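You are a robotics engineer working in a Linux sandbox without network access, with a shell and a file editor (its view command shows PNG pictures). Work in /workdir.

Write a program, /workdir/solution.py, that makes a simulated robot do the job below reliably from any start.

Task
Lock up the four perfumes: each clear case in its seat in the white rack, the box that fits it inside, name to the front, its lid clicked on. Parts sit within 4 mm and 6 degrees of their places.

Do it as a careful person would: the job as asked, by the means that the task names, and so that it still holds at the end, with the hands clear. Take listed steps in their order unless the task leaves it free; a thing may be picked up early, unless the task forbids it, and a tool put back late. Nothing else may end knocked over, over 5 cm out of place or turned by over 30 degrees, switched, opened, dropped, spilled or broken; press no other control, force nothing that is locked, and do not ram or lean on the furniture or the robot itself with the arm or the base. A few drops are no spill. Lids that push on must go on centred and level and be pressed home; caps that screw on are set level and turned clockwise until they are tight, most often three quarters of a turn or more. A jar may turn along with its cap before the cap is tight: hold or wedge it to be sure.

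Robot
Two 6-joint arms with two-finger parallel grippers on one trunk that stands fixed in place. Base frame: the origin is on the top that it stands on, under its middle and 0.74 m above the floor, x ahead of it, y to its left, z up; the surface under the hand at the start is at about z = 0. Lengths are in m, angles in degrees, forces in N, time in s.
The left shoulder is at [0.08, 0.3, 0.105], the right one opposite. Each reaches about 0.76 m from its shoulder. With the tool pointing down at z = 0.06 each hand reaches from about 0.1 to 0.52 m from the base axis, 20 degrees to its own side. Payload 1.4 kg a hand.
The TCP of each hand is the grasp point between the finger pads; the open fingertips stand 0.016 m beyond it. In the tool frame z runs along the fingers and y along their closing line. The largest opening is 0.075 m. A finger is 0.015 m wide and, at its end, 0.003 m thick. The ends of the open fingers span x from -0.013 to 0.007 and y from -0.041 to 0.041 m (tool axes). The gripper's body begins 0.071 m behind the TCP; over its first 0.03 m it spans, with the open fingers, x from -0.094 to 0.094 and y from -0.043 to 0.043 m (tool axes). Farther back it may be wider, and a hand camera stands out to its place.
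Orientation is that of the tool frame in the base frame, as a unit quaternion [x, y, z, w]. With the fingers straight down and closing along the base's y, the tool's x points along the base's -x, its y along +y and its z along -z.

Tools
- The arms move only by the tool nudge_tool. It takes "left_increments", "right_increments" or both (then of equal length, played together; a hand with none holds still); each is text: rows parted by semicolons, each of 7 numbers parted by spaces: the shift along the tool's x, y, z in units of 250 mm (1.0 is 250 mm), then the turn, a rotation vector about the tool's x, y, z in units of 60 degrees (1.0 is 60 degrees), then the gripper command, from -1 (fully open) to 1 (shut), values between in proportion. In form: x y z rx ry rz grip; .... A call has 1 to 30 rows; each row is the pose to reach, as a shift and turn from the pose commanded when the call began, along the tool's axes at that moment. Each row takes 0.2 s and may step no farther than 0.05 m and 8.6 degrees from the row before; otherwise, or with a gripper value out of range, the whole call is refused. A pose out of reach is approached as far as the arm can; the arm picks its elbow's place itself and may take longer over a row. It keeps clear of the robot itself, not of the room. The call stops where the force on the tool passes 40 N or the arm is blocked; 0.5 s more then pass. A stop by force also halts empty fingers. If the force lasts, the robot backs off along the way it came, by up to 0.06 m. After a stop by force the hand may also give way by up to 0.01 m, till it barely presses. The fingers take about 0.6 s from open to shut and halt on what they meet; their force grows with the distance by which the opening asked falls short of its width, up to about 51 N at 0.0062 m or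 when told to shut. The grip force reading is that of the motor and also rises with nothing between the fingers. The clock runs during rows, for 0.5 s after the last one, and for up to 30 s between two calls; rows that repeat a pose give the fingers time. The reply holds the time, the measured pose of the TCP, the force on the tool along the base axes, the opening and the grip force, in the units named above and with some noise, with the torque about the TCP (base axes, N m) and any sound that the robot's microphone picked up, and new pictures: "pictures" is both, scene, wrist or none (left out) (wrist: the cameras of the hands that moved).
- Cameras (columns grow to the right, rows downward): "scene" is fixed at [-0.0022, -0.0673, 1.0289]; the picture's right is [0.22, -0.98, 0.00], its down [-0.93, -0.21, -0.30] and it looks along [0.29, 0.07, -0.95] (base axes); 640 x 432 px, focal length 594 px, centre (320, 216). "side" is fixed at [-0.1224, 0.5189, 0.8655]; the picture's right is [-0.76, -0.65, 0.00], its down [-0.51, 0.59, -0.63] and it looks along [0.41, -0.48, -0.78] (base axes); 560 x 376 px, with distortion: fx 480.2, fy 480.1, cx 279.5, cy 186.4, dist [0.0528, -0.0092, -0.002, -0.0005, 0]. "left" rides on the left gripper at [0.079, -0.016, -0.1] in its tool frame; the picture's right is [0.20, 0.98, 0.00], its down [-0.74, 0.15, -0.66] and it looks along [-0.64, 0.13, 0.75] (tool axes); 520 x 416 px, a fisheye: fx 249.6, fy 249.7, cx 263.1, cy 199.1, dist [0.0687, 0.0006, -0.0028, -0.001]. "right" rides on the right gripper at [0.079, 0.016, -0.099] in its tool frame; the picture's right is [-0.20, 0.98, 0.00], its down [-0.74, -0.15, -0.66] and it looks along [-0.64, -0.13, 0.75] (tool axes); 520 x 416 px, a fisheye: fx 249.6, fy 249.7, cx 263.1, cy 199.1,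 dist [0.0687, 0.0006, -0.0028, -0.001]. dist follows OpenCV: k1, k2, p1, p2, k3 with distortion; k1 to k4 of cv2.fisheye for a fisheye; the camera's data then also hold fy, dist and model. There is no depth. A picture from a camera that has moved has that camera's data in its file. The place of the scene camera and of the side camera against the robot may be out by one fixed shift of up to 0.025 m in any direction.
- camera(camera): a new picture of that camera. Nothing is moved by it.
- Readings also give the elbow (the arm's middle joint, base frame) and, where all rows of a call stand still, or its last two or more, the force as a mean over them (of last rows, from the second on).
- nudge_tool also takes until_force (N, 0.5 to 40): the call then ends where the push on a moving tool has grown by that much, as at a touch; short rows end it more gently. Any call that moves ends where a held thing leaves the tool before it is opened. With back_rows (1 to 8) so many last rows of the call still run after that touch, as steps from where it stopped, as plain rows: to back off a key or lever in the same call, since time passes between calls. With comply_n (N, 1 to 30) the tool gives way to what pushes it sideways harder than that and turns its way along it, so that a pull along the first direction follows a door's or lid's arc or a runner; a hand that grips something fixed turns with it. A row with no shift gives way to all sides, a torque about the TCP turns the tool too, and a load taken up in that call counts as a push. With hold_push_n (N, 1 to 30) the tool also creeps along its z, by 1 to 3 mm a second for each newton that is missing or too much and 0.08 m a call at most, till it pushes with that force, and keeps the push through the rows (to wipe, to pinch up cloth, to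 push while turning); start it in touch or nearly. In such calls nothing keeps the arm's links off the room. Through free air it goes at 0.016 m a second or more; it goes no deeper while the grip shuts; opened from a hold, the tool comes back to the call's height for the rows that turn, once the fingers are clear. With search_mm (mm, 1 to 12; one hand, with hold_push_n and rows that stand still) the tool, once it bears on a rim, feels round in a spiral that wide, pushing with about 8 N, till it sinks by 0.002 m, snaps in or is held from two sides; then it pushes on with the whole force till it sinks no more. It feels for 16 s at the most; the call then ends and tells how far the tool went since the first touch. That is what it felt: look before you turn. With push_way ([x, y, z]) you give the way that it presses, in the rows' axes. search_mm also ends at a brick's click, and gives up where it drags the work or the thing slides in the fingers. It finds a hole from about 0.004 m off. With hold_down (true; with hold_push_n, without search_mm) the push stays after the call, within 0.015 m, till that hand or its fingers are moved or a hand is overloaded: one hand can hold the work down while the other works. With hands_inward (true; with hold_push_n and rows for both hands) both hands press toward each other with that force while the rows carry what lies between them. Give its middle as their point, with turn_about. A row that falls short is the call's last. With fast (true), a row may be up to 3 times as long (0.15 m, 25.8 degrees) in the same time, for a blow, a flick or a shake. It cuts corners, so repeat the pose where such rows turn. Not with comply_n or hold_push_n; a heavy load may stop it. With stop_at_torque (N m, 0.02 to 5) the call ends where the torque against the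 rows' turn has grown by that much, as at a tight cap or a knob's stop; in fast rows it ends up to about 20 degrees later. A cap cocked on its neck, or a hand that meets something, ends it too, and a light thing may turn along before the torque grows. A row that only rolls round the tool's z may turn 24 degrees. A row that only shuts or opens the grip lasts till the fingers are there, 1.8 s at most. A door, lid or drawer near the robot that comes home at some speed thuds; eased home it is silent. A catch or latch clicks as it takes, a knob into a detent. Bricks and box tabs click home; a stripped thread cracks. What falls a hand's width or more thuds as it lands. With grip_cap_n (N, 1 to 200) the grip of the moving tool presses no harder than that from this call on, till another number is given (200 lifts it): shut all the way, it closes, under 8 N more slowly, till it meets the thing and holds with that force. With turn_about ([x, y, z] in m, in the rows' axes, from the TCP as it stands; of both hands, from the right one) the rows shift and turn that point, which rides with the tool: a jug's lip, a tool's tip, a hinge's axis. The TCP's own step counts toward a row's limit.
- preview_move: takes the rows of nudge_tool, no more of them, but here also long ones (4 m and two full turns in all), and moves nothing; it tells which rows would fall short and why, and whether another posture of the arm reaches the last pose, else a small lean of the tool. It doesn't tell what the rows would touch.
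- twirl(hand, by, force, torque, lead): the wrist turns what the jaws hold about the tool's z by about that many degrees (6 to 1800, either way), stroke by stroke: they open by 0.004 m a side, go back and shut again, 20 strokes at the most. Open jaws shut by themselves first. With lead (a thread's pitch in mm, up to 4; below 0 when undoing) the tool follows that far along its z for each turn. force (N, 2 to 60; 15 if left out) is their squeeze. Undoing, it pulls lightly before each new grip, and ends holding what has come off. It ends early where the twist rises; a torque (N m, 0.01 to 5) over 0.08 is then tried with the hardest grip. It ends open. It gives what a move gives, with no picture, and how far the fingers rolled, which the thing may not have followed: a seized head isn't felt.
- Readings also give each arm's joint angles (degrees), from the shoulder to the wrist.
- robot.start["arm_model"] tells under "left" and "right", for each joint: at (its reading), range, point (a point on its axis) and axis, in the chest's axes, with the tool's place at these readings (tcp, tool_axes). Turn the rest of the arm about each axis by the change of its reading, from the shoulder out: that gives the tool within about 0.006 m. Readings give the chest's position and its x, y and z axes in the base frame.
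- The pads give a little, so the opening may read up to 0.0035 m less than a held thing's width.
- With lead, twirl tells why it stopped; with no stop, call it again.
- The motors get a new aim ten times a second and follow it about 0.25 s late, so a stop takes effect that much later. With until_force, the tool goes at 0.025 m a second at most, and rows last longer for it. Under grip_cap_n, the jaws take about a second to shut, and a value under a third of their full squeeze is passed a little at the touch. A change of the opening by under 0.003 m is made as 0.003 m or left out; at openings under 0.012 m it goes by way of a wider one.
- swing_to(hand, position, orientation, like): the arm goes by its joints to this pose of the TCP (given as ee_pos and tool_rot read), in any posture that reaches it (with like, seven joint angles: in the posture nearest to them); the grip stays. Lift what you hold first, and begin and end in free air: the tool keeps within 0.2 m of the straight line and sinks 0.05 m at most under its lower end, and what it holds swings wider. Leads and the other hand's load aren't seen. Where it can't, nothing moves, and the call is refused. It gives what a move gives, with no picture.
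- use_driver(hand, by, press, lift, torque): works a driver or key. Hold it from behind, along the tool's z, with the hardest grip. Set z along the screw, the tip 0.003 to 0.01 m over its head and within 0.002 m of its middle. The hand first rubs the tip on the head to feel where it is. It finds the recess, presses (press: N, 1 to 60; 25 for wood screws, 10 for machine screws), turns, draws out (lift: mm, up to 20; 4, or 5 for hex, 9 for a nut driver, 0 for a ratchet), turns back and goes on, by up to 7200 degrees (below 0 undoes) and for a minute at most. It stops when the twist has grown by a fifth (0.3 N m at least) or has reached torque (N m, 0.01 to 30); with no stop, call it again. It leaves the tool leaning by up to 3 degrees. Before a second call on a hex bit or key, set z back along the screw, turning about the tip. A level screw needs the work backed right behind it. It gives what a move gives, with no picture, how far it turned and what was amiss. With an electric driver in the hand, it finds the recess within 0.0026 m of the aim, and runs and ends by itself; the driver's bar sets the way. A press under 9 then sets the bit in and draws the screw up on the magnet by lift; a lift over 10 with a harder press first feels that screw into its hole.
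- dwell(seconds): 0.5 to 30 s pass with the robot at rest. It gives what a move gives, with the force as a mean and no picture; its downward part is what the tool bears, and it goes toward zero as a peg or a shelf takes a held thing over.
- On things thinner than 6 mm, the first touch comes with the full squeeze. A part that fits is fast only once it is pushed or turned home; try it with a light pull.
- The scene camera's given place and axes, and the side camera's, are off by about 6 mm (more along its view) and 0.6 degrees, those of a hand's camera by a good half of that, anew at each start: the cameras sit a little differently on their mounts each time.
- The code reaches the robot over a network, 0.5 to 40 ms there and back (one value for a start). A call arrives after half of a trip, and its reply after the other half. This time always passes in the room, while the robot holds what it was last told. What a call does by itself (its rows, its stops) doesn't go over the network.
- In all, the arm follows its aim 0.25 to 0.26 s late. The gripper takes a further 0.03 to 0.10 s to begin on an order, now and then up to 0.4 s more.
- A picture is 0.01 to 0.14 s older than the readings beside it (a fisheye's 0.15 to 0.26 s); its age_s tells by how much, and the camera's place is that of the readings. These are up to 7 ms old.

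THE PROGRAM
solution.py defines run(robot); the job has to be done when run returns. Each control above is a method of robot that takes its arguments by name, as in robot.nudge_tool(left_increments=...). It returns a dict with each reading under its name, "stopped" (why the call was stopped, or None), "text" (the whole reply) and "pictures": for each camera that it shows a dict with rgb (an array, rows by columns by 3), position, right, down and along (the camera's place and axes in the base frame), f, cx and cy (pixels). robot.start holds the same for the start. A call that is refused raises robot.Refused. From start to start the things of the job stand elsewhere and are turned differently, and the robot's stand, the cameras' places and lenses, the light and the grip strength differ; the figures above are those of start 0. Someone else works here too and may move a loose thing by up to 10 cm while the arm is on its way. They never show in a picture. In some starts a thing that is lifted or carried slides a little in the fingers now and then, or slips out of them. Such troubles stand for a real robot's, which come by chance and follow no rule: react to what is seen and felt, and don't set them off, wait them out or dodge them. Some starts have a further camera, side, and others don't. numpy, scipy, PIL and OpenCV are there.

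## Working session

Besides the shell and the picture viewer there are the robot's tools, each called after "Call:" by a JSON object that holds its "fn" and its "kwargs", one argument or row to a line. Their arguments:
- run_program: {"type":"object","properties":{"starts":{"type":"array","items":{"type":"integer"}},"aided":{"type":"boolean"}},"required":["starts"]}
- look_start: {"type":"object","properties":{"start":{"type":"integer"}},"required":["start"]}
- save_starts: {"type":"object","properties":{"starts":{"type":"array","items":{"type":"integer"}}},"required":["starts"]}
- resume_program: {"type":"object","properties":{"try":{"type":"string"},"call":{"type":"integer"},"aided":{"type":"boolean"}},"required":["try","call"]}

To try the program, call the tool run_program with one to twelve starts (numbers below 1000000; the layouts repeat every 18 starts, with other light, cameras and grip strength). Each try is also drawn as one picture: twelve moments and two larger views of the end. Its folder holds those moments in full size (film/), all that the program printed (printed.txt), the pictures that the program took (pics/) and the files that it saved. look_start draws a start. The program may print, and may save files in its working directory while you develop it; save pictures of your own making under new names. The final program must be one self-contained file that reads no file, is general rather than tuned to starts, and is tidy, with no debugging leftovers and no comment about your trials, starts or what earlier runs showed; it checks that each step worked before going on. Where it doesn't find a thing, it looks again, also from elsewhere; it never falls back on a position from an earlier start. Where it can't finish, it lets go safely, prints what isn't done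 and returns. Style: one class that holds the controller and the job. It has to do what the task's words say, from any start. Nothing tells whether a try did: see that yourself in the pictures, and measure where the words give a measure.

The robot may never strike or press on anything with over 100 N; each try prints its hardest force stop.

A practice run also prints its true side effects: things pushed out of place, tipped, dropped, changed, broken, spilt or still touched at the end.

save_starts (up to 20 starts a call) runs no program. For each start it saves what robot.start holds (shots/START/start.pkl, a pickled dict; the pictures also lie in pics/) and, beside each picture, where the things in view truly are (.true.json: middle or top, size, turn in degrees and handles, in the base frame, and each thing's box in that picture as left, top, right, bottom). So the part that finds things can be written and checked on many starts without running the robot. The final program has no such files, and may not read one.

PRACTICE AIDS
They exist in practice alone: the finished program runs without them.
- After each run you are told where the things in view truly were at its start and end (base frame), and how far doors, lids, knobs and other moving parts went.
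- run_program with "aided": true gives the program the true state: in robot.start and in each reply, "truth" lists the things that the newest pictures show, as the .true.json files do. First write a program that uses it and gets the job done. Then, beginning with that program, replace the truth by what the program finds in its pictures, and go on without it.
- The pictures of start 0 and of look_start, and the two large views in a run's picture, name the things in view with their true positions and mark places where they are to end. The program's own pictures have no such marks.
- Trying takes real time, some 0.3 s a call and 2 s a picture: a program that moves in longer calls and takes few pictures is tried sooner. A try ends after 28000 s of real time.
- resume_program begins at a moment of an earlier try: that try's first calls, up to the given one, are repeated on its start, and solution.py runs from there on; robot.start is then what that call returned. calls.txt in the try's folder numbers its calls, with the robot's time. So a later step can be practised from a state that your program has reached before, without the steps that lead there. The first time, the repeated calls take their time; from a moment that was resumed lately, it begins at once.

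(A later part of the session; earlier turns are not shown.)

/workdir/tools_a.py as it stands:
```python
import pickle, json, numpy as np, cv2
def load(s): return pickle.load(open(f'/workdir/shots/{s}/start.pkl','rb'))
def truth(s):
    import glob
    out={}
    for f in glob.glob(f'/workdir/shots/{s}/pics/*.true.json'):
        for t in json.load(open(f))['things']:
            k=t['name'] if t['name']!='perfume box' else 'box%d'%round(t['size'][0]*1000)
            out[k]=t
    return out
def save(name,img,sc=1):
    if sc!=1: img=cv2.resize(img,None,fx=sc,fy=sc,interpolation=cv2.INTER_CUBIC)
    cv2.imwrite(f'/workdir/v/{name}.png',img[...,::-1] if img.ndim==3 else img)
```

View /workdir/v/s0.png

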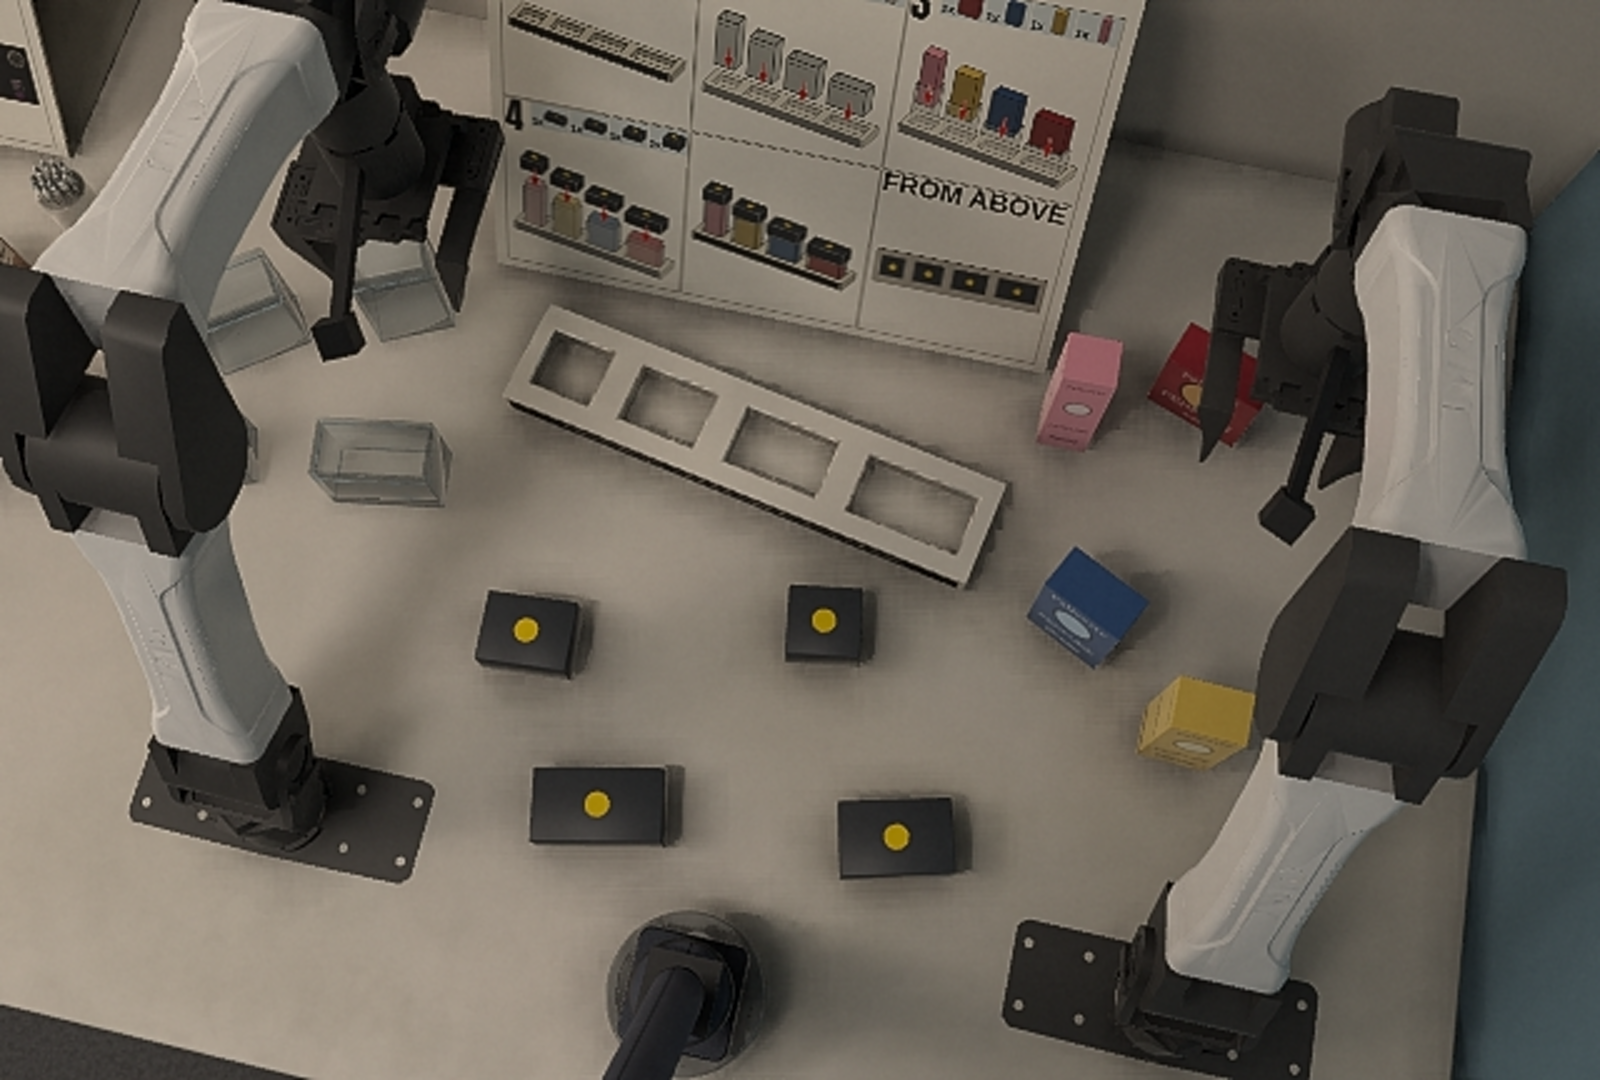

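View /workdir/v/sd0.png

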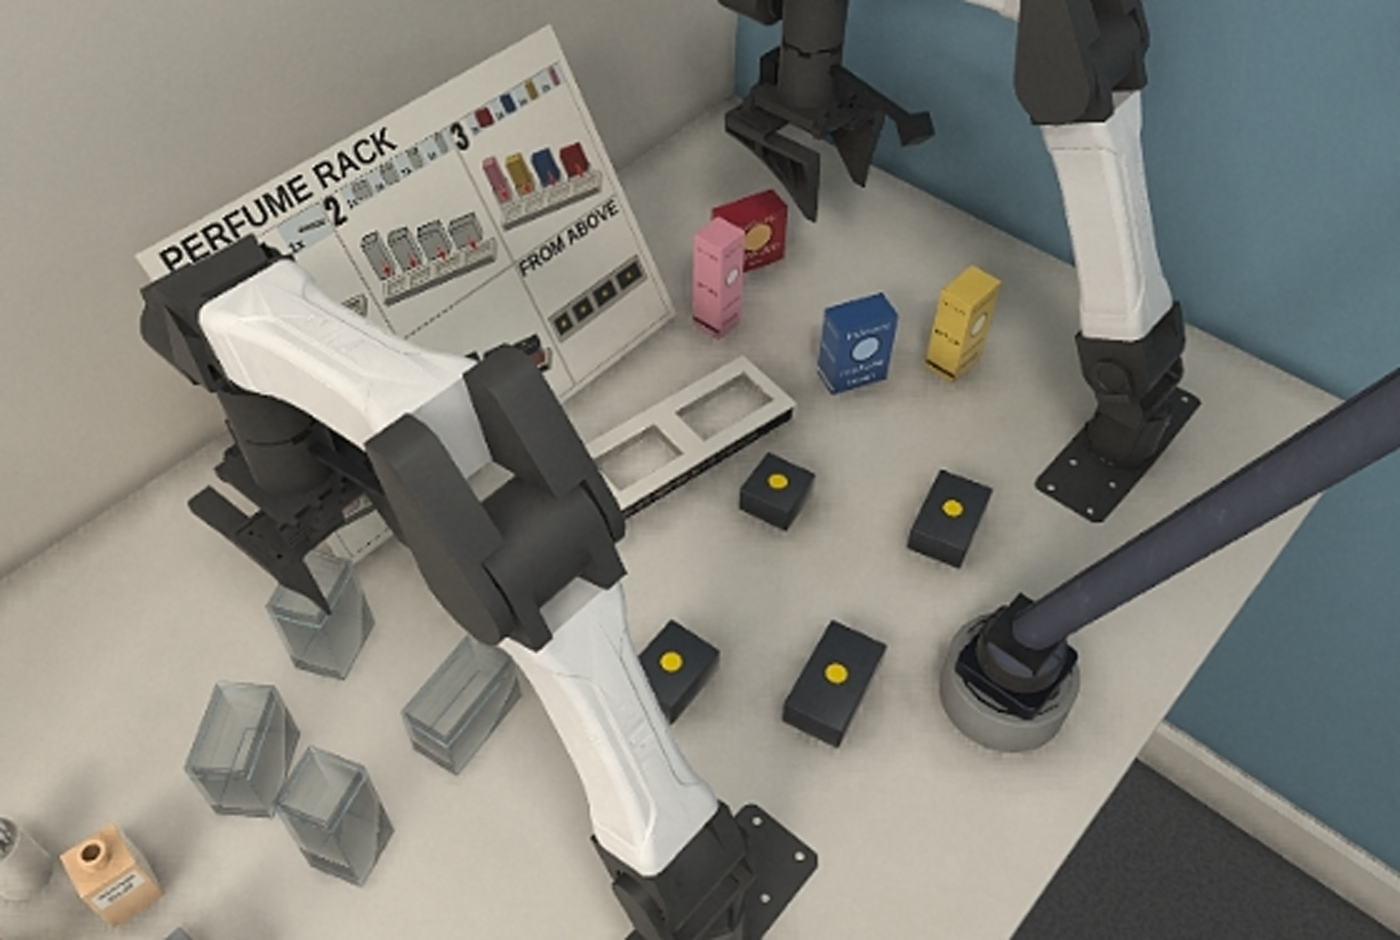

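```bash
cd /workdir; python3 -c "
from tools_a import *
for k in range(3):
    ims=[load(s)['pictures']['scene']['rgb'].copy() for s in range(6*k,6*k+6)]
    for i,im in enumerate(ims): cv2.putText(im,str(6*k+i),(5,25),0,0.8,(255,255,0),2)
    save(f'm{k}',np.vstack([np.hstack(ims[:3]),np.hstack(ims[3:])]))
for s in range(18):
    P=load(s)['pictures']
    for c in ('scene','side','left'):
        p=P[c]; print(s,c,p['rgb'].shape,p['f'],p['cx'],p['cy'],p.get('model'),p.get('dist'),p['position'],p['along'])
"
```

```text
0 scene (432, 640, 3) 593.5 320.0 216.0 None None [-0.0022 -0.0673  1.0289] [ 0.2929  0.0664 -0.9538]
0 side (376, 560, 3) 480.2 279.5 186.4 radial [ 0.0528 -0.0092 -0.002  -0.0005  0.    ] [-0.1224  0.5189  0.8655] [ 0.4122 -0.4782 -0.7755]
0 left (416, 520, 3) 249.6 263.1 199.1 fisheye [ 0.0687  0.0006 -0.0028 -0.001 ] [0.3211 0.2775 0.217 ] [ 0.644   0.1238 -0.755 ]
1 scene (432, 640, 3) 593.5 320.0 216.0 None None [ 0.0229 -0.0408  1.0421] [ 0.2823  0.0264 -0.959 ]
1 side (376, 560, 3) 501.7 279.5 186.4 radial [ 0.0528 -0.0092 -0.002  -0.0005  0.    ] [-0.4005  0.9262  1.313 ] [ 0.4093 -0.5732 -0.7099]
1 left (416, 520, 3) 249.6 263.1 199.1 fisheye [ 0.0687  0.0006 -0.0028 -0.001 ] [0.3196 0.2763 0.216 ] [ 0.6425  0.1228 -0.7564]
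2 scene (432, 640, 3) 593.5 320.0 216.0 None None [0.0147 0.098  1.0191] [ 0.3051 -0.1709 -0.9369]
2 side (376, 560, 3) 501.7 279.5 186.4 radial [ 0.0528 -0.0092 -0.002  -0.0005  0.    ] [-0.3313  0.4053  0.6589] [ 0.6929 -0.4595 -0.5557]
2 left (416, 520, 3) 249.6 263.1 199.1 fisheye [ 0.0687  0.0006 -0.0028 -0.001 ] [0.3183 0.2805 0.2119] [ 0.6422  0.1044 -0.7595]
3 scene (432, 640, 3) 241.8 320.0 216.0 None None [-0.0767  0.0119  0.6037] [ 0.5141  0.0738 -0.8545]
3 side (376, 560, 3) 396.8 279.5 186.4 radial [ 0.0528 -0.0092 -0.002  -0.0005  0.    ] [ 0.1804 -0.0642  0.9899] [ 0.153   0.0613 -0.9863]
3 left (416, 520, 3) 249.6 263.1 199.1 fisheye [ 0.0687  0.0006 -0.0028 -0.001 ] [0.3189 0.2789 0.2176] [ 0.6439  0.1232 -0.7551]
4 scene (432, 640, 3) 593.5 320.0 216.0 None None [0.0351 0.0466 1.0549] [ 0.2625 -0.0483 -0.9637]
4 side (376, 560, 3) 501.7 279.5 186.4 radial [ 0.0528 -0.0092 -0.002  -0.0005  0.    ] [-0.4638  1.7203  1.259 ] [ 0.3463 -0.7873 -0.5102]
4 left (416, 520, 3) 249.6 263.1 199.1 fisheye [ 0.0687  0.0006 -0.0028 -0.001 ] [0.3165 0.278  0.2236] [ 0.633   0.118  -0.7652]
5 scene (432, 640, 3) 593.5 320.0 216.0 None None [ 0.4937 -0.0422  1.4036] [-0.0899  0.0363 -0.9953]
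5 side (376, 560, 3) 501.7 279.5 186.4 radial [ 0.0528 -0.0092 -0.002  -0.0005  0.    ] [-0.0554  1.2024  0.5844] [ 0.284  -0.8759 -0.3901]
5 left (416, 520, 3) 249.6 263.1 199.1 fisheye [ 0.0687  0.0006 -0.0028 -0.001 ] [0.32   0.2754 0.22  ] [ 0.6448  0.1256 -0.754 ]
6 scene (432, 640, 3) 523.1 320.0 216.0 None None [ 0.3403 -0.0749  1.1067] [-0.0736  0.0294 -0.9969]
6 side (376, 560, 3) 501.7 279.5 186.4 radial [ 0.0528 -0.0092 -0.002  -0.0005  0.    ] [-0.144   0.1638  1.3757] [ 0.3439 -0.1223 -0.931 ]
6 left (416, 520, 3) 249.6 263.1 199.1 fisheye [ 0.0687  0.0006 -0.0028 -0.001 ] [0.3208 0.2785 0.2258] [ 0.6471  0.1259 -0.752 ]
7 scene (432, 640, 3) 593.5 320.0 216.0 None None [0.0784 0.0149 1.0433] [ 0.2586 -0.0845 -0.9623]
7 side (376, 560, 3) 501.7 279.5 186.4 radial [ 0.0528 -0.0092 -0.002  -0.0005  0.    ] [-0.6037  0.7651  1.3013] [ 0.5472 -0.4745 -0.6894]
7 left (416, 520, 3) 249.6 263.1 199.1 fisheye [ 0.0687  0.0006 -0.0028 -0.001 ] [0.2271 0.279  0.2299] [ 0.6447  0.1121 -0.7561]
8 scene (432, 640, 3) 593.5 320.0 216.0 None None [0.0056 0.0232 1.0355] [ 0.3018 -0.0841 -0.9497]
8 side (376, 560, 3) 501.7 279.5 186.4 radial [ 0.0528 -0.0092 -0.002  -0.0005  0.    ] [-0.0939  0.6338  1.1752] [ 0.3049 -0.5022 -0.8092]
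8 left (416, 520, 3) 249.6 263.1 199.1 fisheye [ 0.0687  0.0006 -0.0028 -0.001 ] [0.3217 0.2766 0.2259] [ 0.642   0.1239 -0.7566]
9 scene (432, 640, 3) 471.4 320.0 216.0 None None [0.0985 0.3084 0.9806] [ 0.1898 -0.2058 -0.96  ]
9 side (376, 560, 3) 501.7 279.5 186.4 radial [ 0.0528 -0.0092 -0.002  -0.0005  0.    ] [-0.4743  0.9853  1.2806] [ 0.456  -0.5355 -0.7108]
9 left (416, 520, 3) 249.6 263.1 199.1 fisheye [ 0.0687  0.0006 -0.0028 -0.001 ] [0.3186 0.2774 0.2165] [ 0.6417  0.1232 -0.757 ]
10 scene (432, 640, 3) 593.5 320.0 216.0 None None [-0.0059  0.0325  1.0457] [ 0.2552  0.0368 -0.9662]
10 side (376, 560, 3) 501.7 279.5 186.4 radial [ 0.0528 -0.0092 -0.002  -0.0005  0.    ] [-0.0479  1.2096  1.3127] [ 0.1557 -0.6862 -0.7105]
10 left (416, 520, 3) 249.6 263.1 199.1 fisheye [ 0.0687  0.0006 -0.0028 -0.001 ] [0.3198 0.2774 0.2152] [ 0.6482  0.1242 -0.7513]
11 scene (432, 640, 3) 593.5 320.0 216.0 None None [-0.1095 -0.3467  1.3412] [ 0.3508  0.2245 -0.9091]
11 side (376, 560, 3) 501.7 279.5 186.4 radial [ 0.0528 -0.0092 -0.002  -0.0005  0.    ] [-0.1728  1.0253  1.3986] [ 0.2739 -0.5951 -0.7556]
11 left (416, 520, 3) 249.6 263.1 199.1 fisheye [ 0.0687  0.0006 -0.0028 -0.001 ] [0.3223 0.2765 0.2237] [ 0.6466  0.1253 -0.7524]
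12 scene (432, 640, 3) 593.5 320.0 216.0 None None [-0.1133 -0.021   1.0089] [ 0.4295  0.0185 -0.9029]
12 side (376, 560, 3) 501.7 279.5 186.4 radial [ 0.0528 -0.0092 -0.002  -0.0005  0.    ] [-0.2961  0.5707  1.1444] [ 0.4318 -0.4332 -0.7911]
12 left (416, 520, 3) 249.6 263.1 199.1 fisheye [ 0.0687  0.0006 -0.0028 -0.001 ] [0.3194 0.2785 0.2184] [ 0.6412  0.1249 -0.7572]
13 scene (432, 640, 3) 593.5 320.0 216.0 None None [0.0453 0.1214 1.0266] [ 0.2892 -0.1872 -0.9388]
13 side (376, 560, 3) 501.7 279.5 186.4 radial [ 0.0528 -0.0092 -0.002  -0.0005  0.    ] [-0.2662  0.7932  0.9425] [ 0.4694 -0.6347 -0.6139]
13 left (416, 520, 3) 249.6 263.1 199.1 fisheye [ 0.0687  0.0006 -0.0028 -0.001 ] [0.3199 0.2759 0.2269] [ 0.6427  0.1174 -0.7571]
14 scene (432, 640, 3) 564.9 320.0 216.0 None None [ 0.0434 -0.0494  1.0477] [ 0.1962  0.0303 -0.9801]
14 side (376, 560, 3) 501.7 279.5 186.4 radial [ 0.0528 -0.0092 -0.002  -0.0005  0.    ] [-0.289   0.5895  0.6138] [ 0.5891 -0.6275 -0.5091]
14 left (416, 520, 3) 249.6 263.1 199.1 fisheye [ 0.0687  0.0006 -0.0028 -0.001 ] [0.3209 0.278  0.2262] [ 0.6452  0.1203 -0.7545]
15 scene (432, 640, 3) 593.5 320.0 216.0 None None [ 0.077  -0.0232  1.0522] [ 0.2261  0.0129 -0.974 ]
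15 side (376, 560, 3) 501.7 279.5 186.4 radial [ 0.0528 -0.0092 -0.002  -0.0005  0.    ] [-0.1957  0.5701  1.193 ] [ 0.3906 -0.4181 -0.8201]
15 left (416, 520, 3) 249.6 263.1 199.1 fisheye [ 0.0687  0.0006 -0.0028 -0.001 ] [0.3201 0.2781 0.2299] [ 0.6463  0.1232 -0.753 ]
16 scene (432, 640, 3) 471.0 320.0 216.0 None None [0.3387 0.2214 0.9985] [-0.0504 -0.3011 -0.9523]
16 side (376, 560, 3) 501.7 279.5 186.4 radial [ 0.0528 -0.0092 -0.002  -0.0005  0.    ] [-0.1128 -0.179   1.3272] [ 0.3215  0.0703 -0.9443]
16 left (416, 520, 3) 249.6 263.1 199.1 fisheye [ 0.0687  0.0006 -0.0028 -0.001 ] [0.3199 0.276  0.2165] [ 0.6459  0.1204 -0.7539]
17 scene (432, 640, 3) 593.5 320.0 216.0 None None [ 0.3971 -0.303   1.3719] [-0.0558  0.1661 -0.9845]
17 side (376, 560, 3) 501.7 279.5 186.4 radial [ 0.0528 -0.0092 -0.002  -0.0005  0.    ] [-0.3363  0.884   1.3256] [ 0.4006 -0.5408 -0.7396]
17 left (416, 520, 3) 249.6 263.1 199.1 fisheye [ 0.0687  0.0006 -0.0028 -0.001 ] [0.3194 0.2777 0.2166] [ 0.6432  0.1247 -0.7555]
```

View /workdir/v/m0.png

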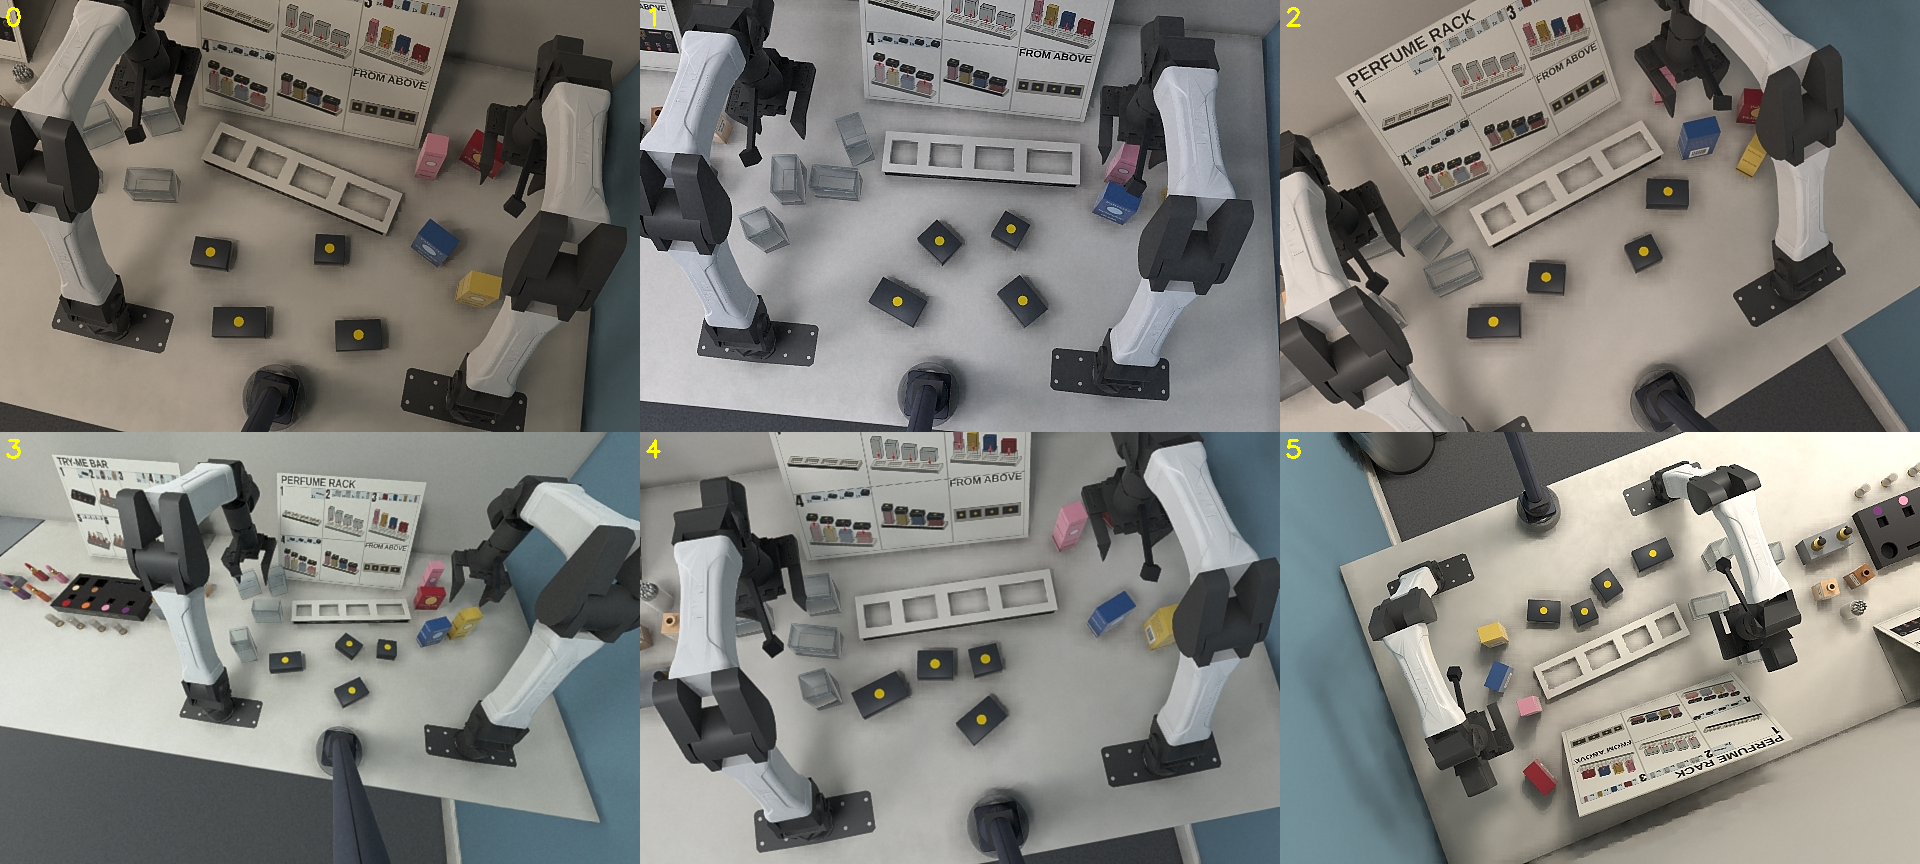

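View /workdir/v/m1.png

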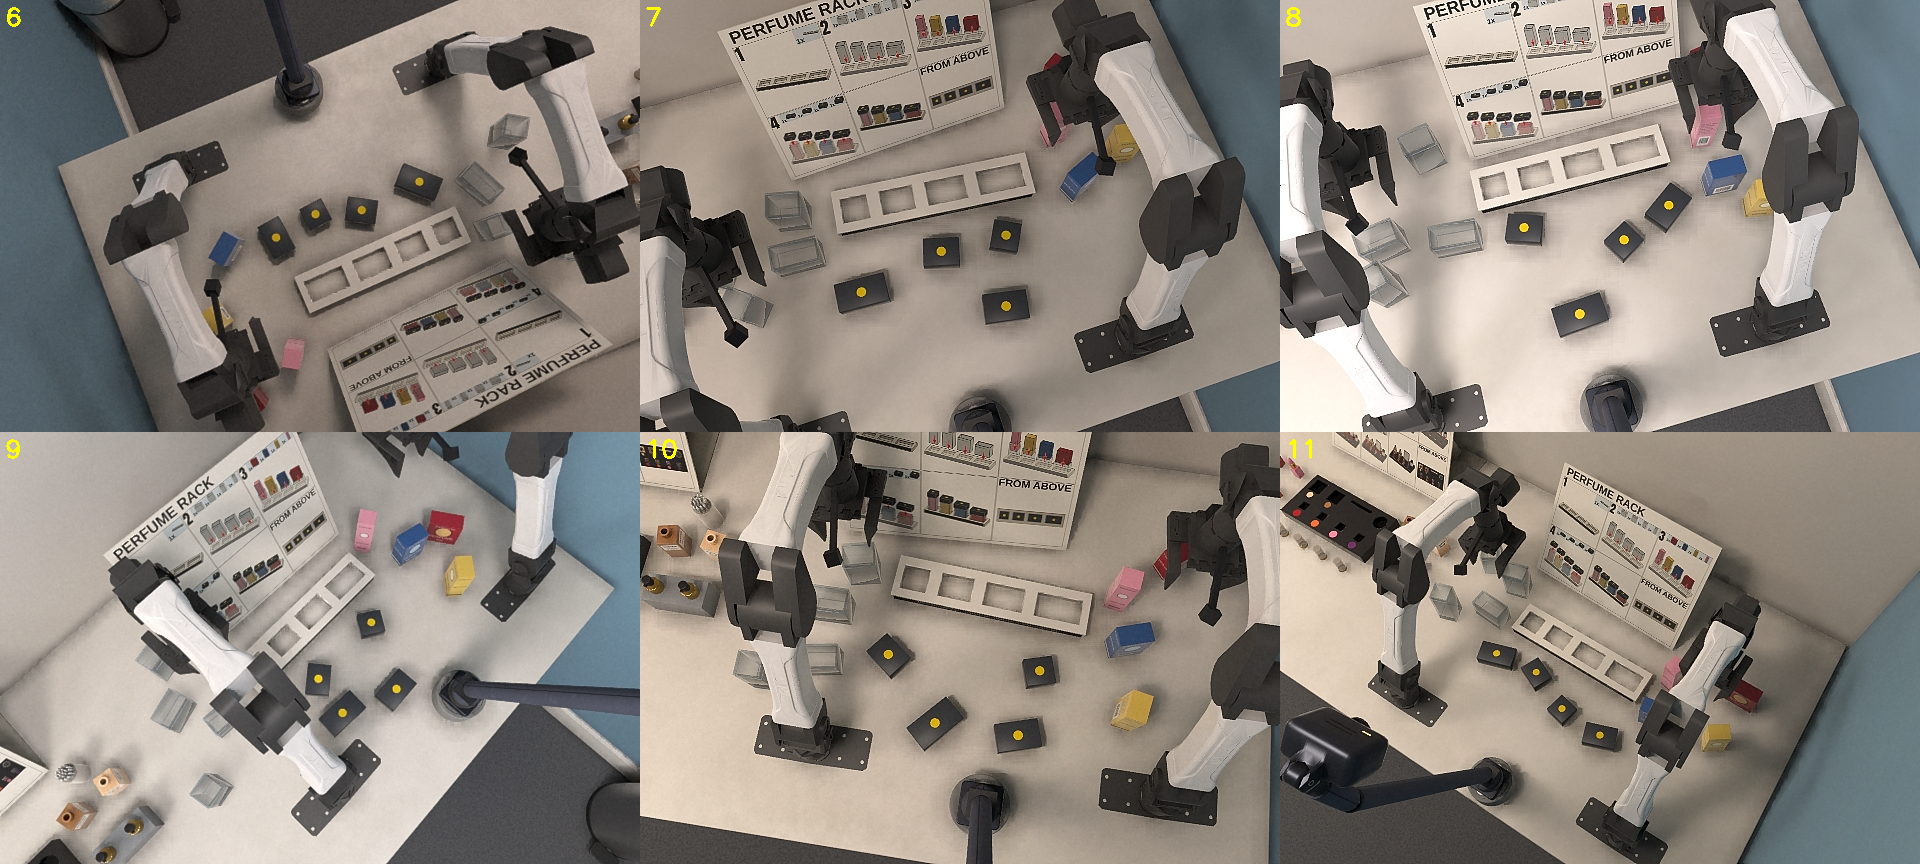

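View /workdir/v/m2.png

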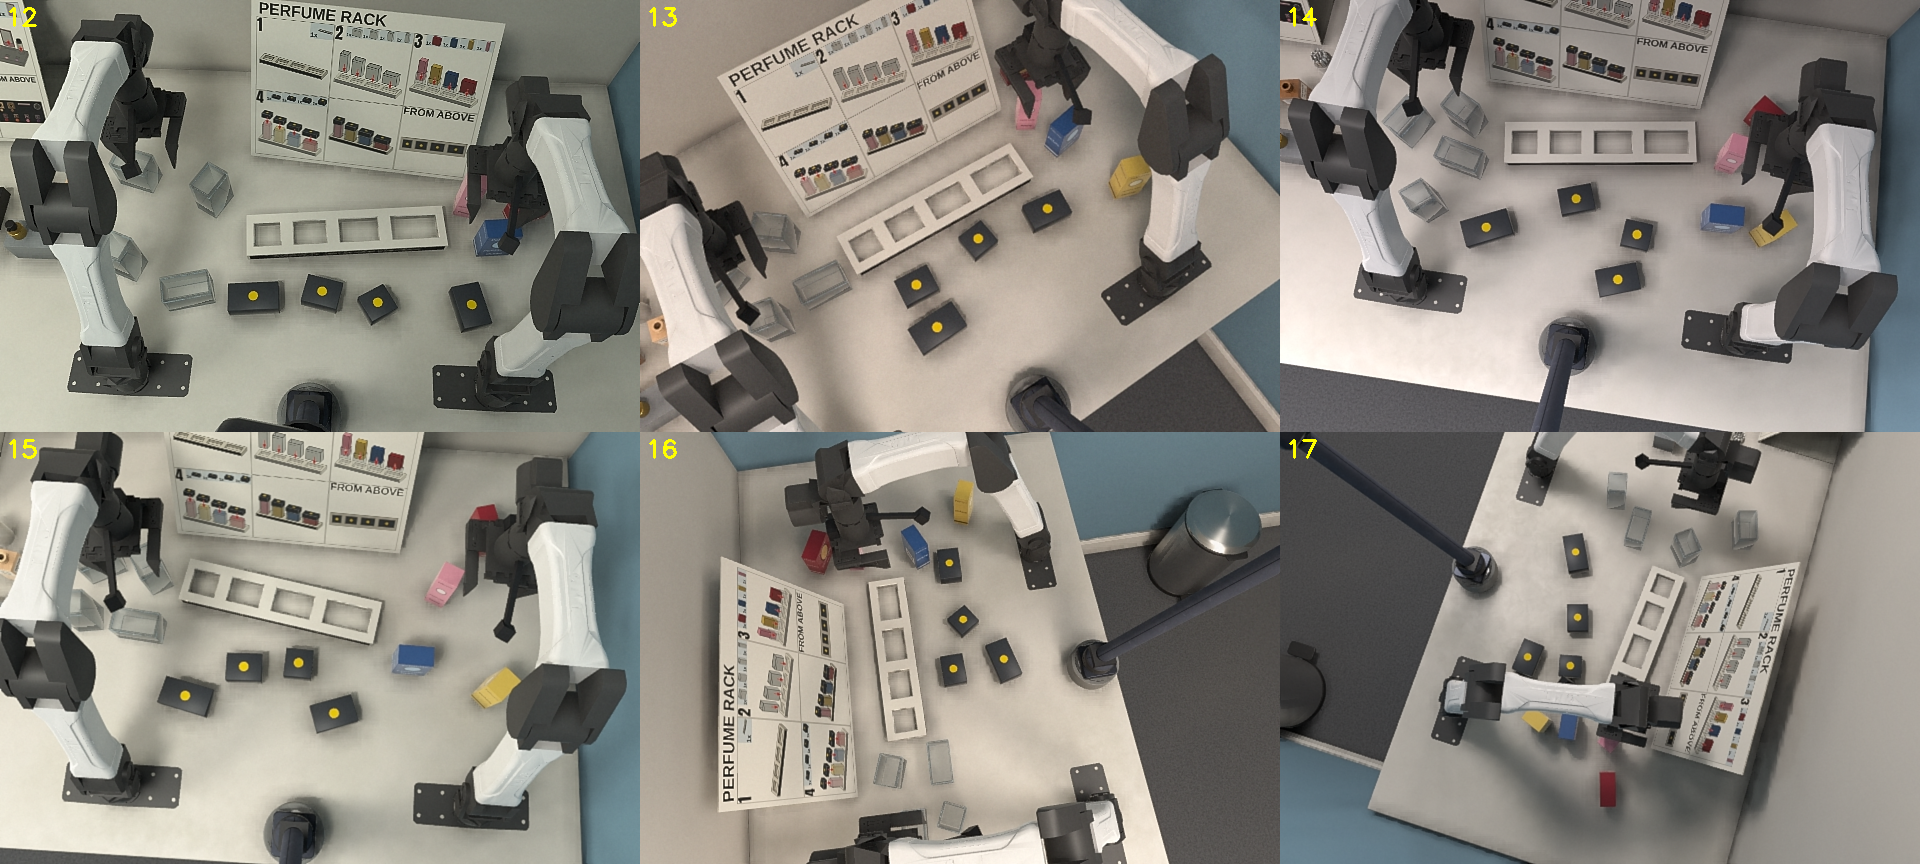

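Call:
{"fn": "save_starts", "kwargs": {
  "starts": [18,19,20,21,23,36,39,54,1000,1001,1002,1003,1004,1005,1006,1007,1008,1009,1010,1011]
}}

```text
shots/18: start.pkl, pics/000_scene.true.json, pics/000_right.true.json, pics/000_left.true.json, pics/000_side.true.json
shots/19: start.pkl, pics/000_scene.true.json, pics/000_right.true.json, pics/000_left.true.json, pics/000_side.true.json
shots/20: start.pkl, pics/000_scene.true.json, pics/000_right.true.json, pics/000_left.true.json, pics/000_side.true.json
shots/21: start.pkl, pics/000_scene.true.json, pics/000_right.true.json, pics/000_left.true.json, pics/000_side.true.json
shots/23: start.pkl, pics/000_scene.true.json, pics/000_right.true.json, pics/000_left.true.json, pics/000_side.true.json
shots/36: start.pkl, pics/000_scene.true.json, pics/000_right.true.json, pics/000_left.true.json, pics/000_side.true.json
shots/39: start.pkl, pics/000_scene.true.json, pics/000_right.true.json, pics/000_left.true.json, pics/000_side.true.json
shots/54: start.pkl, pics/000_scene.true.json, pics/000_right.true.json, pics/000_left.true.json, pics/000_side.true.json
shots/1000: start.pkl, pics/000_scene.true.json, pics/000_right.true.json, pics/000_left.true.json, pics/000_side.true.json
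shots/1001: start.pkl, pics/000_scene.true.json, pics/000_right.true.json, pics/000_left.true.json, pics/000_side.true.json
shots/1002: start.pkl, pics/000_scene.true.json, pics/000_right.true.json, pics/000_left.true.json, pics/000_side.true.json
shots/1003: start.pkl, pics/000_scene.true.json, pics/000_right.true.json, pics/000_left.true.json, pics/000_side.true.json
shots/1004: start.pkl, pics/000_scene.true.json, pics/000_right.true.json, pics/000_left.true.json, pics/000_side.true.json
shots/1005: start.pkl, pics/000_scene.true.json, pics/000_right.true.json, pics/000_left.true.json, pics/000_side.true.json
shots/1006: start.pkl, pics/000_scene.true.json, pics/000_right.true.json, pics/000_left.true.json, pics/000_side.true.json
shots/1007: start.pkl, pics/000_scene.true.json, pics/000_right.true.json, pics/000_left.true.json, pics/000_side.true.json
shots/1008: start.pkl, pics/000_scene.true.json, pics/000_right.true.json, pics/000_left.true.json, pics/000_side.true.json
shots/1009: start.pkl, pics/000_scene.true.json, pics/000_right.true.json, pics/000_left.true.json, pics/000_side.true.json
shots/1010: start.pkl, pics/000_scene.true.json, pics/000_right.true.json, pics/000_left.true.json, pics/000_side.true.json
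shots/1011: start.pkl, pics/000_scene.true.json, pics/000_right.true.json, pics/000_left.true.json, pics/000_side.true.json
```

```bash
cd /workdir; python3 -c "
from tools_a import *
for s in [0,18,36,54,1008,3,21,39,1011,1,19,1009,5,23]:
    d=load(s);T=truth(s);P=d['pictures']
    print(s,s%18,list(P),P['scene']['position'],P['scene']['f'],P['left']['f'],P['left']['rgb'].shape,T['perfume rack']['centre'],T['perfume rack']['yaw'],T['box36']['centre'],T['box36']['yaw'],T['tall case lid']['centre'])
print([ (s,list(load(s)['pictures'])) for s in range(1000,1012) if len(load(s)['pictures'])<4])
ims=[load(s)['pictures'][c]['rgb'] for c in ('left','right') for s in (0,1,4)]
save('w',np.vstack([np.hstack(ims[:3]),np.hstack(ims[3:])]),1.2)
"
```

```text
0 0 ['scene', 'right', 'left', 'side'] [-0.0022 -0.0673  1.0289] 593.5 249.6 (416, 520, 3) [0.378, 0.047, 0.011] -101.0 [0.446, -0.171, 0.059] -89.0 [0.257, -0.033, 0.015]
18 0 ['scene', 'right', 'left', 'side'] [ 0.0113 -0.1559  1.0129] 561.8 249.6 (416, 520, 3) [0.378, 0.047, 0.011] -101.0 [0.446, -0.171, 0.059] -89.0 [0.257, -0.033, 0.015]
36 0 ['scene', 'right', 'left', 'side'] [3.8400e-02 8.0000e-04 1.0494e+00] 593.5 249.6 (416, 520, 3) [0.378, 0.047, 0.011] -101.0 [0.446, -0.171, 0.059] -89.0 [0.257, -0.033, 0.015]
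54 0 ['scene', 'right', 'left', 'side'] [ 0.022  -0.0299  1.0418] 593.5 249.6 (416, 520, 3) [0.378, 0.047, 0.011] -101.0 [0.446, -0.171, 0.059] -89.0 [0.257, -0.033, 0.015]
1008 0 ['scene', 'right', 'left', 'side'] [ 0.3455 -0.0961  1.0595] 566.3 249.6 (416, 520, 3) [0.378, 0.047, 0.011] -101.0 [0.446, -0.171, 0.059] -89.0 [0.257, -0.033, 0.015]
3 3 ['scene', 'right', 'left', 'side'] [-0.0767  0.0119  0.6037] 241.8 249.6 (416, 520, 3) [0.41, 0.005, 0.011] -81.0 [0.534, -0.23, 0.059] -81.0 [0.285, -0.107, 0.015]
21 3 ['scene', 'right', 'left', 'side'] [ 0.01   -0.0192  0.9504] 549.8 249.6 (416, 520, 3) [0.41, 0.005, 0.011] -81.0 [0.534, -0.23, 0.059] -81.0 [0.285, -0.107, 0.015]
39 3 ['scene', 'right', 'left', 'side'] [ 0.1182 -0.0527  0.9797] 501.9 249.6 (416, 520, 3) [0.41, 0.005, 0.011] -81.0 [0.534, -0.23, 0.059] -81.0 [0.285, -0.107, 0.015]
1011 3 ['scene', 'right', 'left', 'side'] [ 0.0936 -0.1094  0.9664] 472.6 249.6 (416, 520, 3) [0.41, 0.005, 0.011] -81.0 [0.534, -0.23, 0.059] -81.0 [0.285, -0.107, 0.015]
1 1 ['scene', 'right', 'left', 'side'] [ 0.0229 -0.0408  1.0421] 593.5 249.6 (416, 520, 3) [0.422, -0.052, 0.011] -89.0 [0.416, -0.301, 0.059] -104.0 [0.29, -0.114, 0.015]
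19 1 ['scene', 'right', 'left', 'side'] [-0.058   0.0156  1.0101] 593.5 249.6 (416, 520, 3) [0.422, -0.052, 0.011] -89.0 [0.416, -0.3, 0.059] -104.0 [0.29, -0.114, 0.015]
1009 1 ['scene', 'right', 'left', 'side'] [0.0682 0.1052 1.0391] 593.5 249.6 (416, 520, 3) [0.422, -0.052, 0.011] -89.0 [0.415, -0.301, 0.059] -104.0 [0.29, -0.114, 0.015]
5 5 ['scene', 'right', 'left', 'side'] [ 0.4937 -0.0422  1.4036] 593.5 249.6 (416, 520, 3) [0.375, 0.032, 0.011] -87.0 [0.424, -0.184, 0.059] -93.0 [0.268, 0.008, 0.015]
23 5 ['scene', 'right', 'left', 'side'] [-0.0677  0.0134  0.6132] 248.3 249.6 (416, 520, 3) [0.375, 0.032, 0.011] -87.0 [0.424, -0.184, 0.059] -93.0 [0.268, 0.008, 0.015]
[]
```

View /workdir/v/w.png

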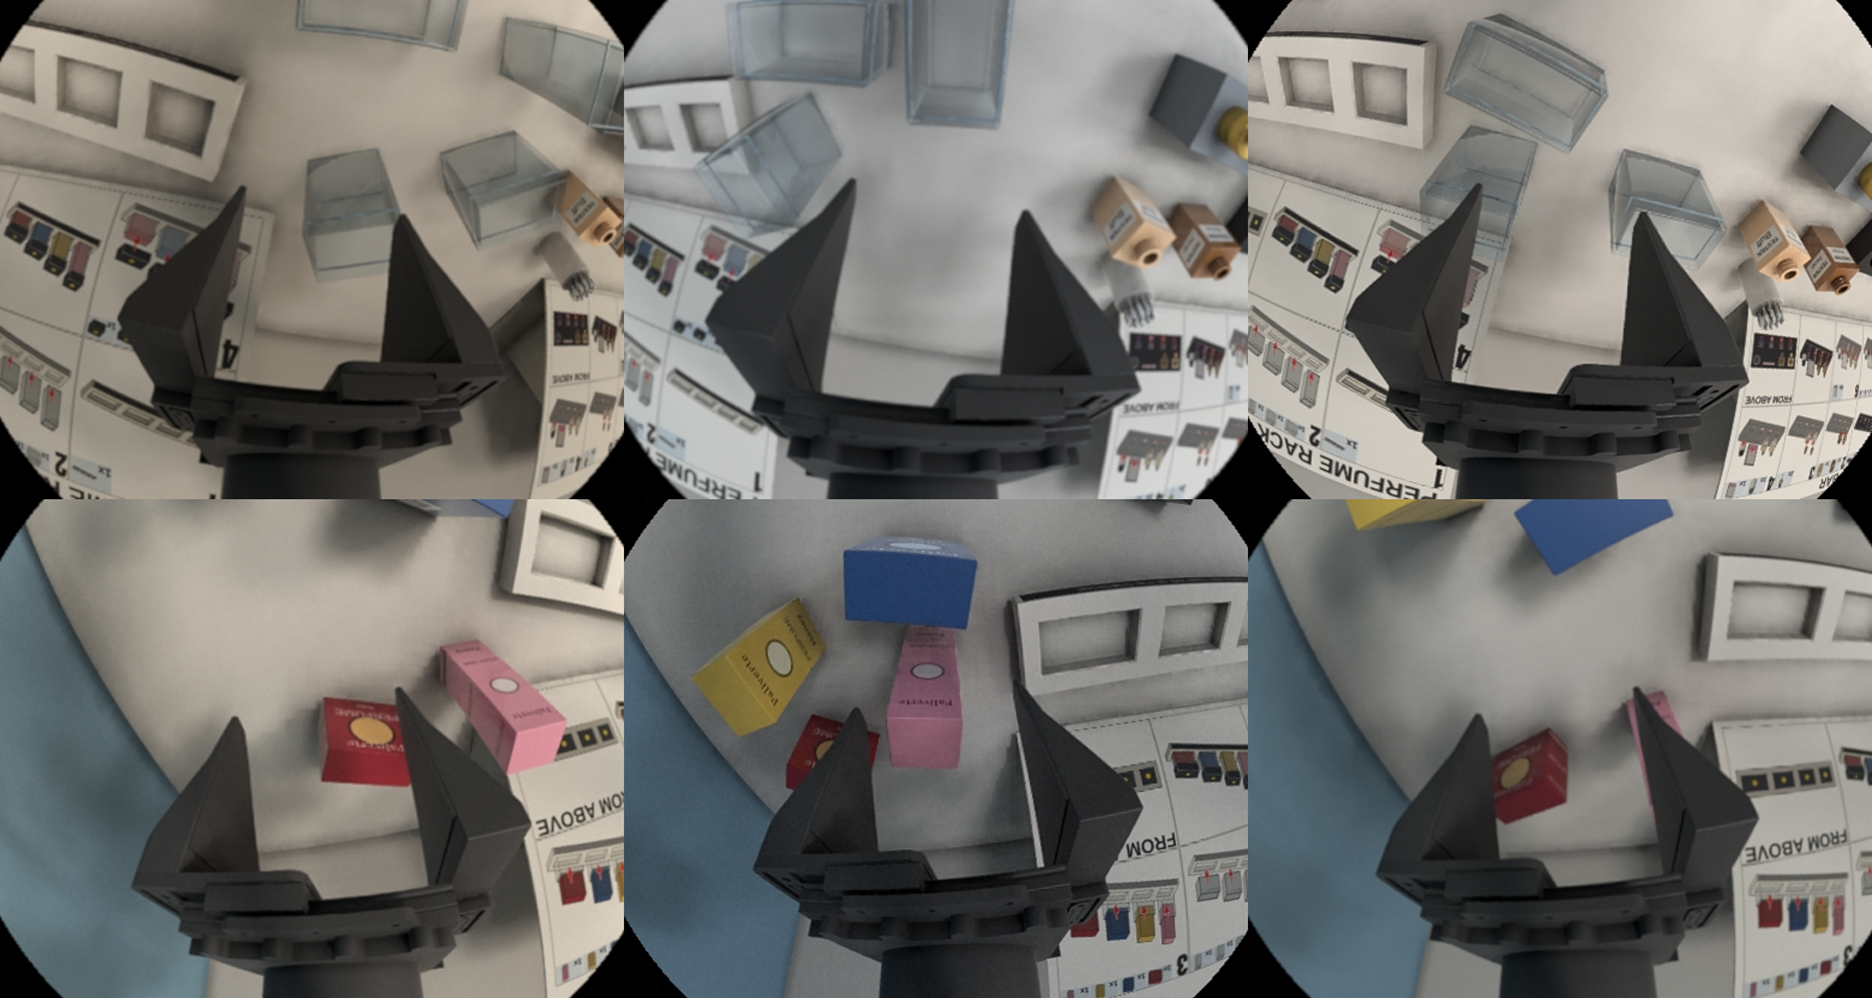

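Call:
{"fn": "look_start", "kwargs": {
  "start": 12
}}

```text
t: 0.0
left_ee_pos: [0.3988, 0.2928, 0.1176]
left_tool_rot: [-0.003, 1.0, -0.008, -0.001]
left_force: [1.2, -0.4, -0.3]
left_ft_torque: [0.02, -0.02, 0.02]
left_grip_width: 0.075
left_finger_force: 0.1
left_joint angles: [0.6, 24.9, 0.0, 75.8, 79.3, 89.1, 0.9]
left_elbow: [0.191, 0.299, 0.3439]
right_ee_pos: [0.3085, -0.2935, 0.1241]
right_tool_rot: [-0.009, 1.0, 0.011, 0.0]
right_force: [0.1, 0.7, 0.4]
right_ft_torque: [-0.01, -0.04, -0.01]
right_grip_width: 0.075
right_finger_force: 0.0
right_joint angles: [0.7, 4.4, 0.0, 100.2, 75.4, 88.7, -0.3]
right_elbow: [0.0999, -0.2998, 0.368]
chest position: [-0.0, -0.0002, 0.105]
chest axes: [[1.0, 0.0, 0.0], [0.0, 1.0, 0.0], [0.0, 0.0, 1.0]]
pictures: runs/003_start12/pics/000_scene.png, runs/003_start12/pics/000_right.png, runs/003_start12/pics/000_left.png, runs/003_start12/pics/000_side.png
```

```bash
cd /workdir; cat > kin.py <<'E'
import numpy as np
from scipy.spatial.transform import Rotation as Rot
def T_(R,p):
    T=np.eye(4); T[:3,:3]=R; T[:3,3]=p; return T
def rv(v): return Rot.from_rotvec(v).as_matrix()
class Arm:
    def __init__(s,start,h):
        m=start['arm_model'][h]; k=[0,1,3,4,5,6]
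        c=np.array(start['chest position'])
        s.at=np.radians(np.array(m['at'])[k]); s.rng=np.radians(np.array(m['range'])[k])
        s.pt=np.array(m['point'])[k]+c; s.ax=np.array(m['axis'])[k]; s.ax/=np.linalg.norm(s.ax,axis=1)[:,None]
        R=Rot.from_matrix(np.array(m['tool_axes']).T).as_matrix()
        s.T0=T_(R,np.array(m['tcp'])+c)
    def fk(s,q,jac=False):
        T=np.eye(4); A=[];P=[]
        for i in range(6):
            A.append(T[:3,:3]@s.ax[i]); P.append(T[:3,:3]@s.pt[i]+T[:3,3])
            R=rv(s.ax[i]*(q[i]-s.at[i])); T=T@T_(R,s.pt[i]-R@s.pt[i])
        T=T@s.T0
        if not jac: return T
        A=np.array(A);P=np.array(P)
        return T,np.vstack([np.cross(A,T[:3,3]-P).T,A.T]),P
    def ik(s,T,q0=None,n=40):
        q=(s.at if q0 is None else q0).copy()
        for _ in range(n):
            F,J,_p=s.fk(q,True)
            e=np.r_[T[:3,3]-F[:3,3],Rot.from_matrix(T[:3,:3]@F[:3,:3].T).as_rotvec()]
            if np.abs(e).max()<1e-5: break
            W=np.array([1,1,1,.2,.2,.2])
            Jw=J*W[:,None]; dq=Jw.T@np.linalg.solve(Jw@Jw.T+1e-5*np.eye(6),e*W)
            q=q+dq*min(1,0.4/np.abs(dq).max())
        return q,np.abs(e).max()
def project(p,X):
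    X=np.asarray(X,float); R=np.array([p['right'],p['down'],p['along']])
    c=(X-p['position'])@R.T
    return proj_c(p,c)
def proj_c(p,c):
    m=p.get('model'); fy=p.get('fy',p['f'])
    if m=='fisheye':
        r=np.hypot(c[...,0],c[...,1])+1e-12; t=np.arctan2(r,c[...,2]); k=p['dist']; t2=t*t
        s=t*(1+t2*(k[0]+t2*(k[1]+t2*(k[2]+t2*k[3]))))/r
        x,y=c[...,0]*s,c[...,1]*s
    else:
        x,y=c[...,0]/c[...,2],c[...,1]/c[...,2]
        if m=='radial':
            k1,k2,p1,p2,k3=p['dist']; r2=x*x+y*y; g=1+r2*(k1+r2*(k2+r2*k3))
            x,y=x*g+2*p1*x*y+p2*(r2+2*x*x),y*g+p1*(r2+2*y*y)+2*p2*x*y
    return np.stack([p['f']*x+p['cx'],fy*y+p['cy']],-1)
E
cat > t1.py <<'E'
from tools_a import *; from kin import *
def edges(t):
    s=np.array(t['size'])/2; R=rv([0,0,np.radians(t['yaw'])]); c=np.array(t['centre'])
    V=np.array([[a,b,d] for a in(-1,1) for b in(-1,1) for d in (-1,1)])*s
    for i in range(8):
        for j in range(i):
            if bin(i^j).count('1')==1: yield (np.linspace(V[i],V[j],20)@R.T+c)
out=[]
for c in ('left','right'):
  for s in (0,1,4):
    p=load(s)['pictures'][c]; im=p['rgb'].copy()
    for k,t in truth(s).items():
        if 'leaflet' in k: continue
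        for e in edges(t):
            cv2.polylines(im,[np.round(project(p,e)*16).astype(np.int32)],False,(0,255,0),1,cv2.LINE_AA,4)
    out.append(im)
save('w',np.vstack([np.hstack(out[:3]),np.hstack(out[3:])]),1)
d=load(0)
for h in ('left','right'):
    a=Arm(d,h); np.set_printoptions(precision=4,suppress=True)
    q=np.radians([0,0,90,0,90,0]); T,J,P=a.fk(q,True); print(T,P,J[3:].T)
E
python3 t1.py
```

```text
[[-0.      0.      1.      0.5652]
 [-0.      1.     -0.      0.3001]
 [-1.     -0.     -0.      0.3851]
 [ 0.      0.      0.      1.    ]] [[0.0599 0.3001 0.0641]
 [0.0799 0.3001 0.105 ]
 [0.0799 0.3001 0.369 ]
 [0.3249 0.3    0.4291]
 [0.3989 0.3001 0.4686]
 [0.4342 0.3001 0.429 ]] [[ 0.  0. -1.]
 [-0.  1.  0.]
 [-0.  1.  0.]
 [-0.  1. -0.]
 [-0. -0.  1.]
 [-1.  0. -0.]]
[[-0.0001  0.      1.      0.5651]
 [ 0.      1.     -0.     -0.2999]
 [-1.      0.     -0.0001  0.385 ]
 [ 0.      0.      0.      1.    ]] [[ 0.0599 -0.2999  0.0641]
 [ 0.0799 -0.2998  0.105 ]
 [ 0.0798 -0.2999  0.369 ]
 [ 0.3249 -0.2999  0.429 ]
 [ 0.3988 -0.2999  0.4685]
 [ 0.4342 -0.2999  0.429 ]] [[ 0.      0.      1.    ]
 [ 0.      1.      0.    ]
 [ 0.      1.      0.    ]
 [ 0.      1.      0.    ]
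 [-0.0001  0.     -1.    ]
 [ 1.     -0.     -0.0001]]
```

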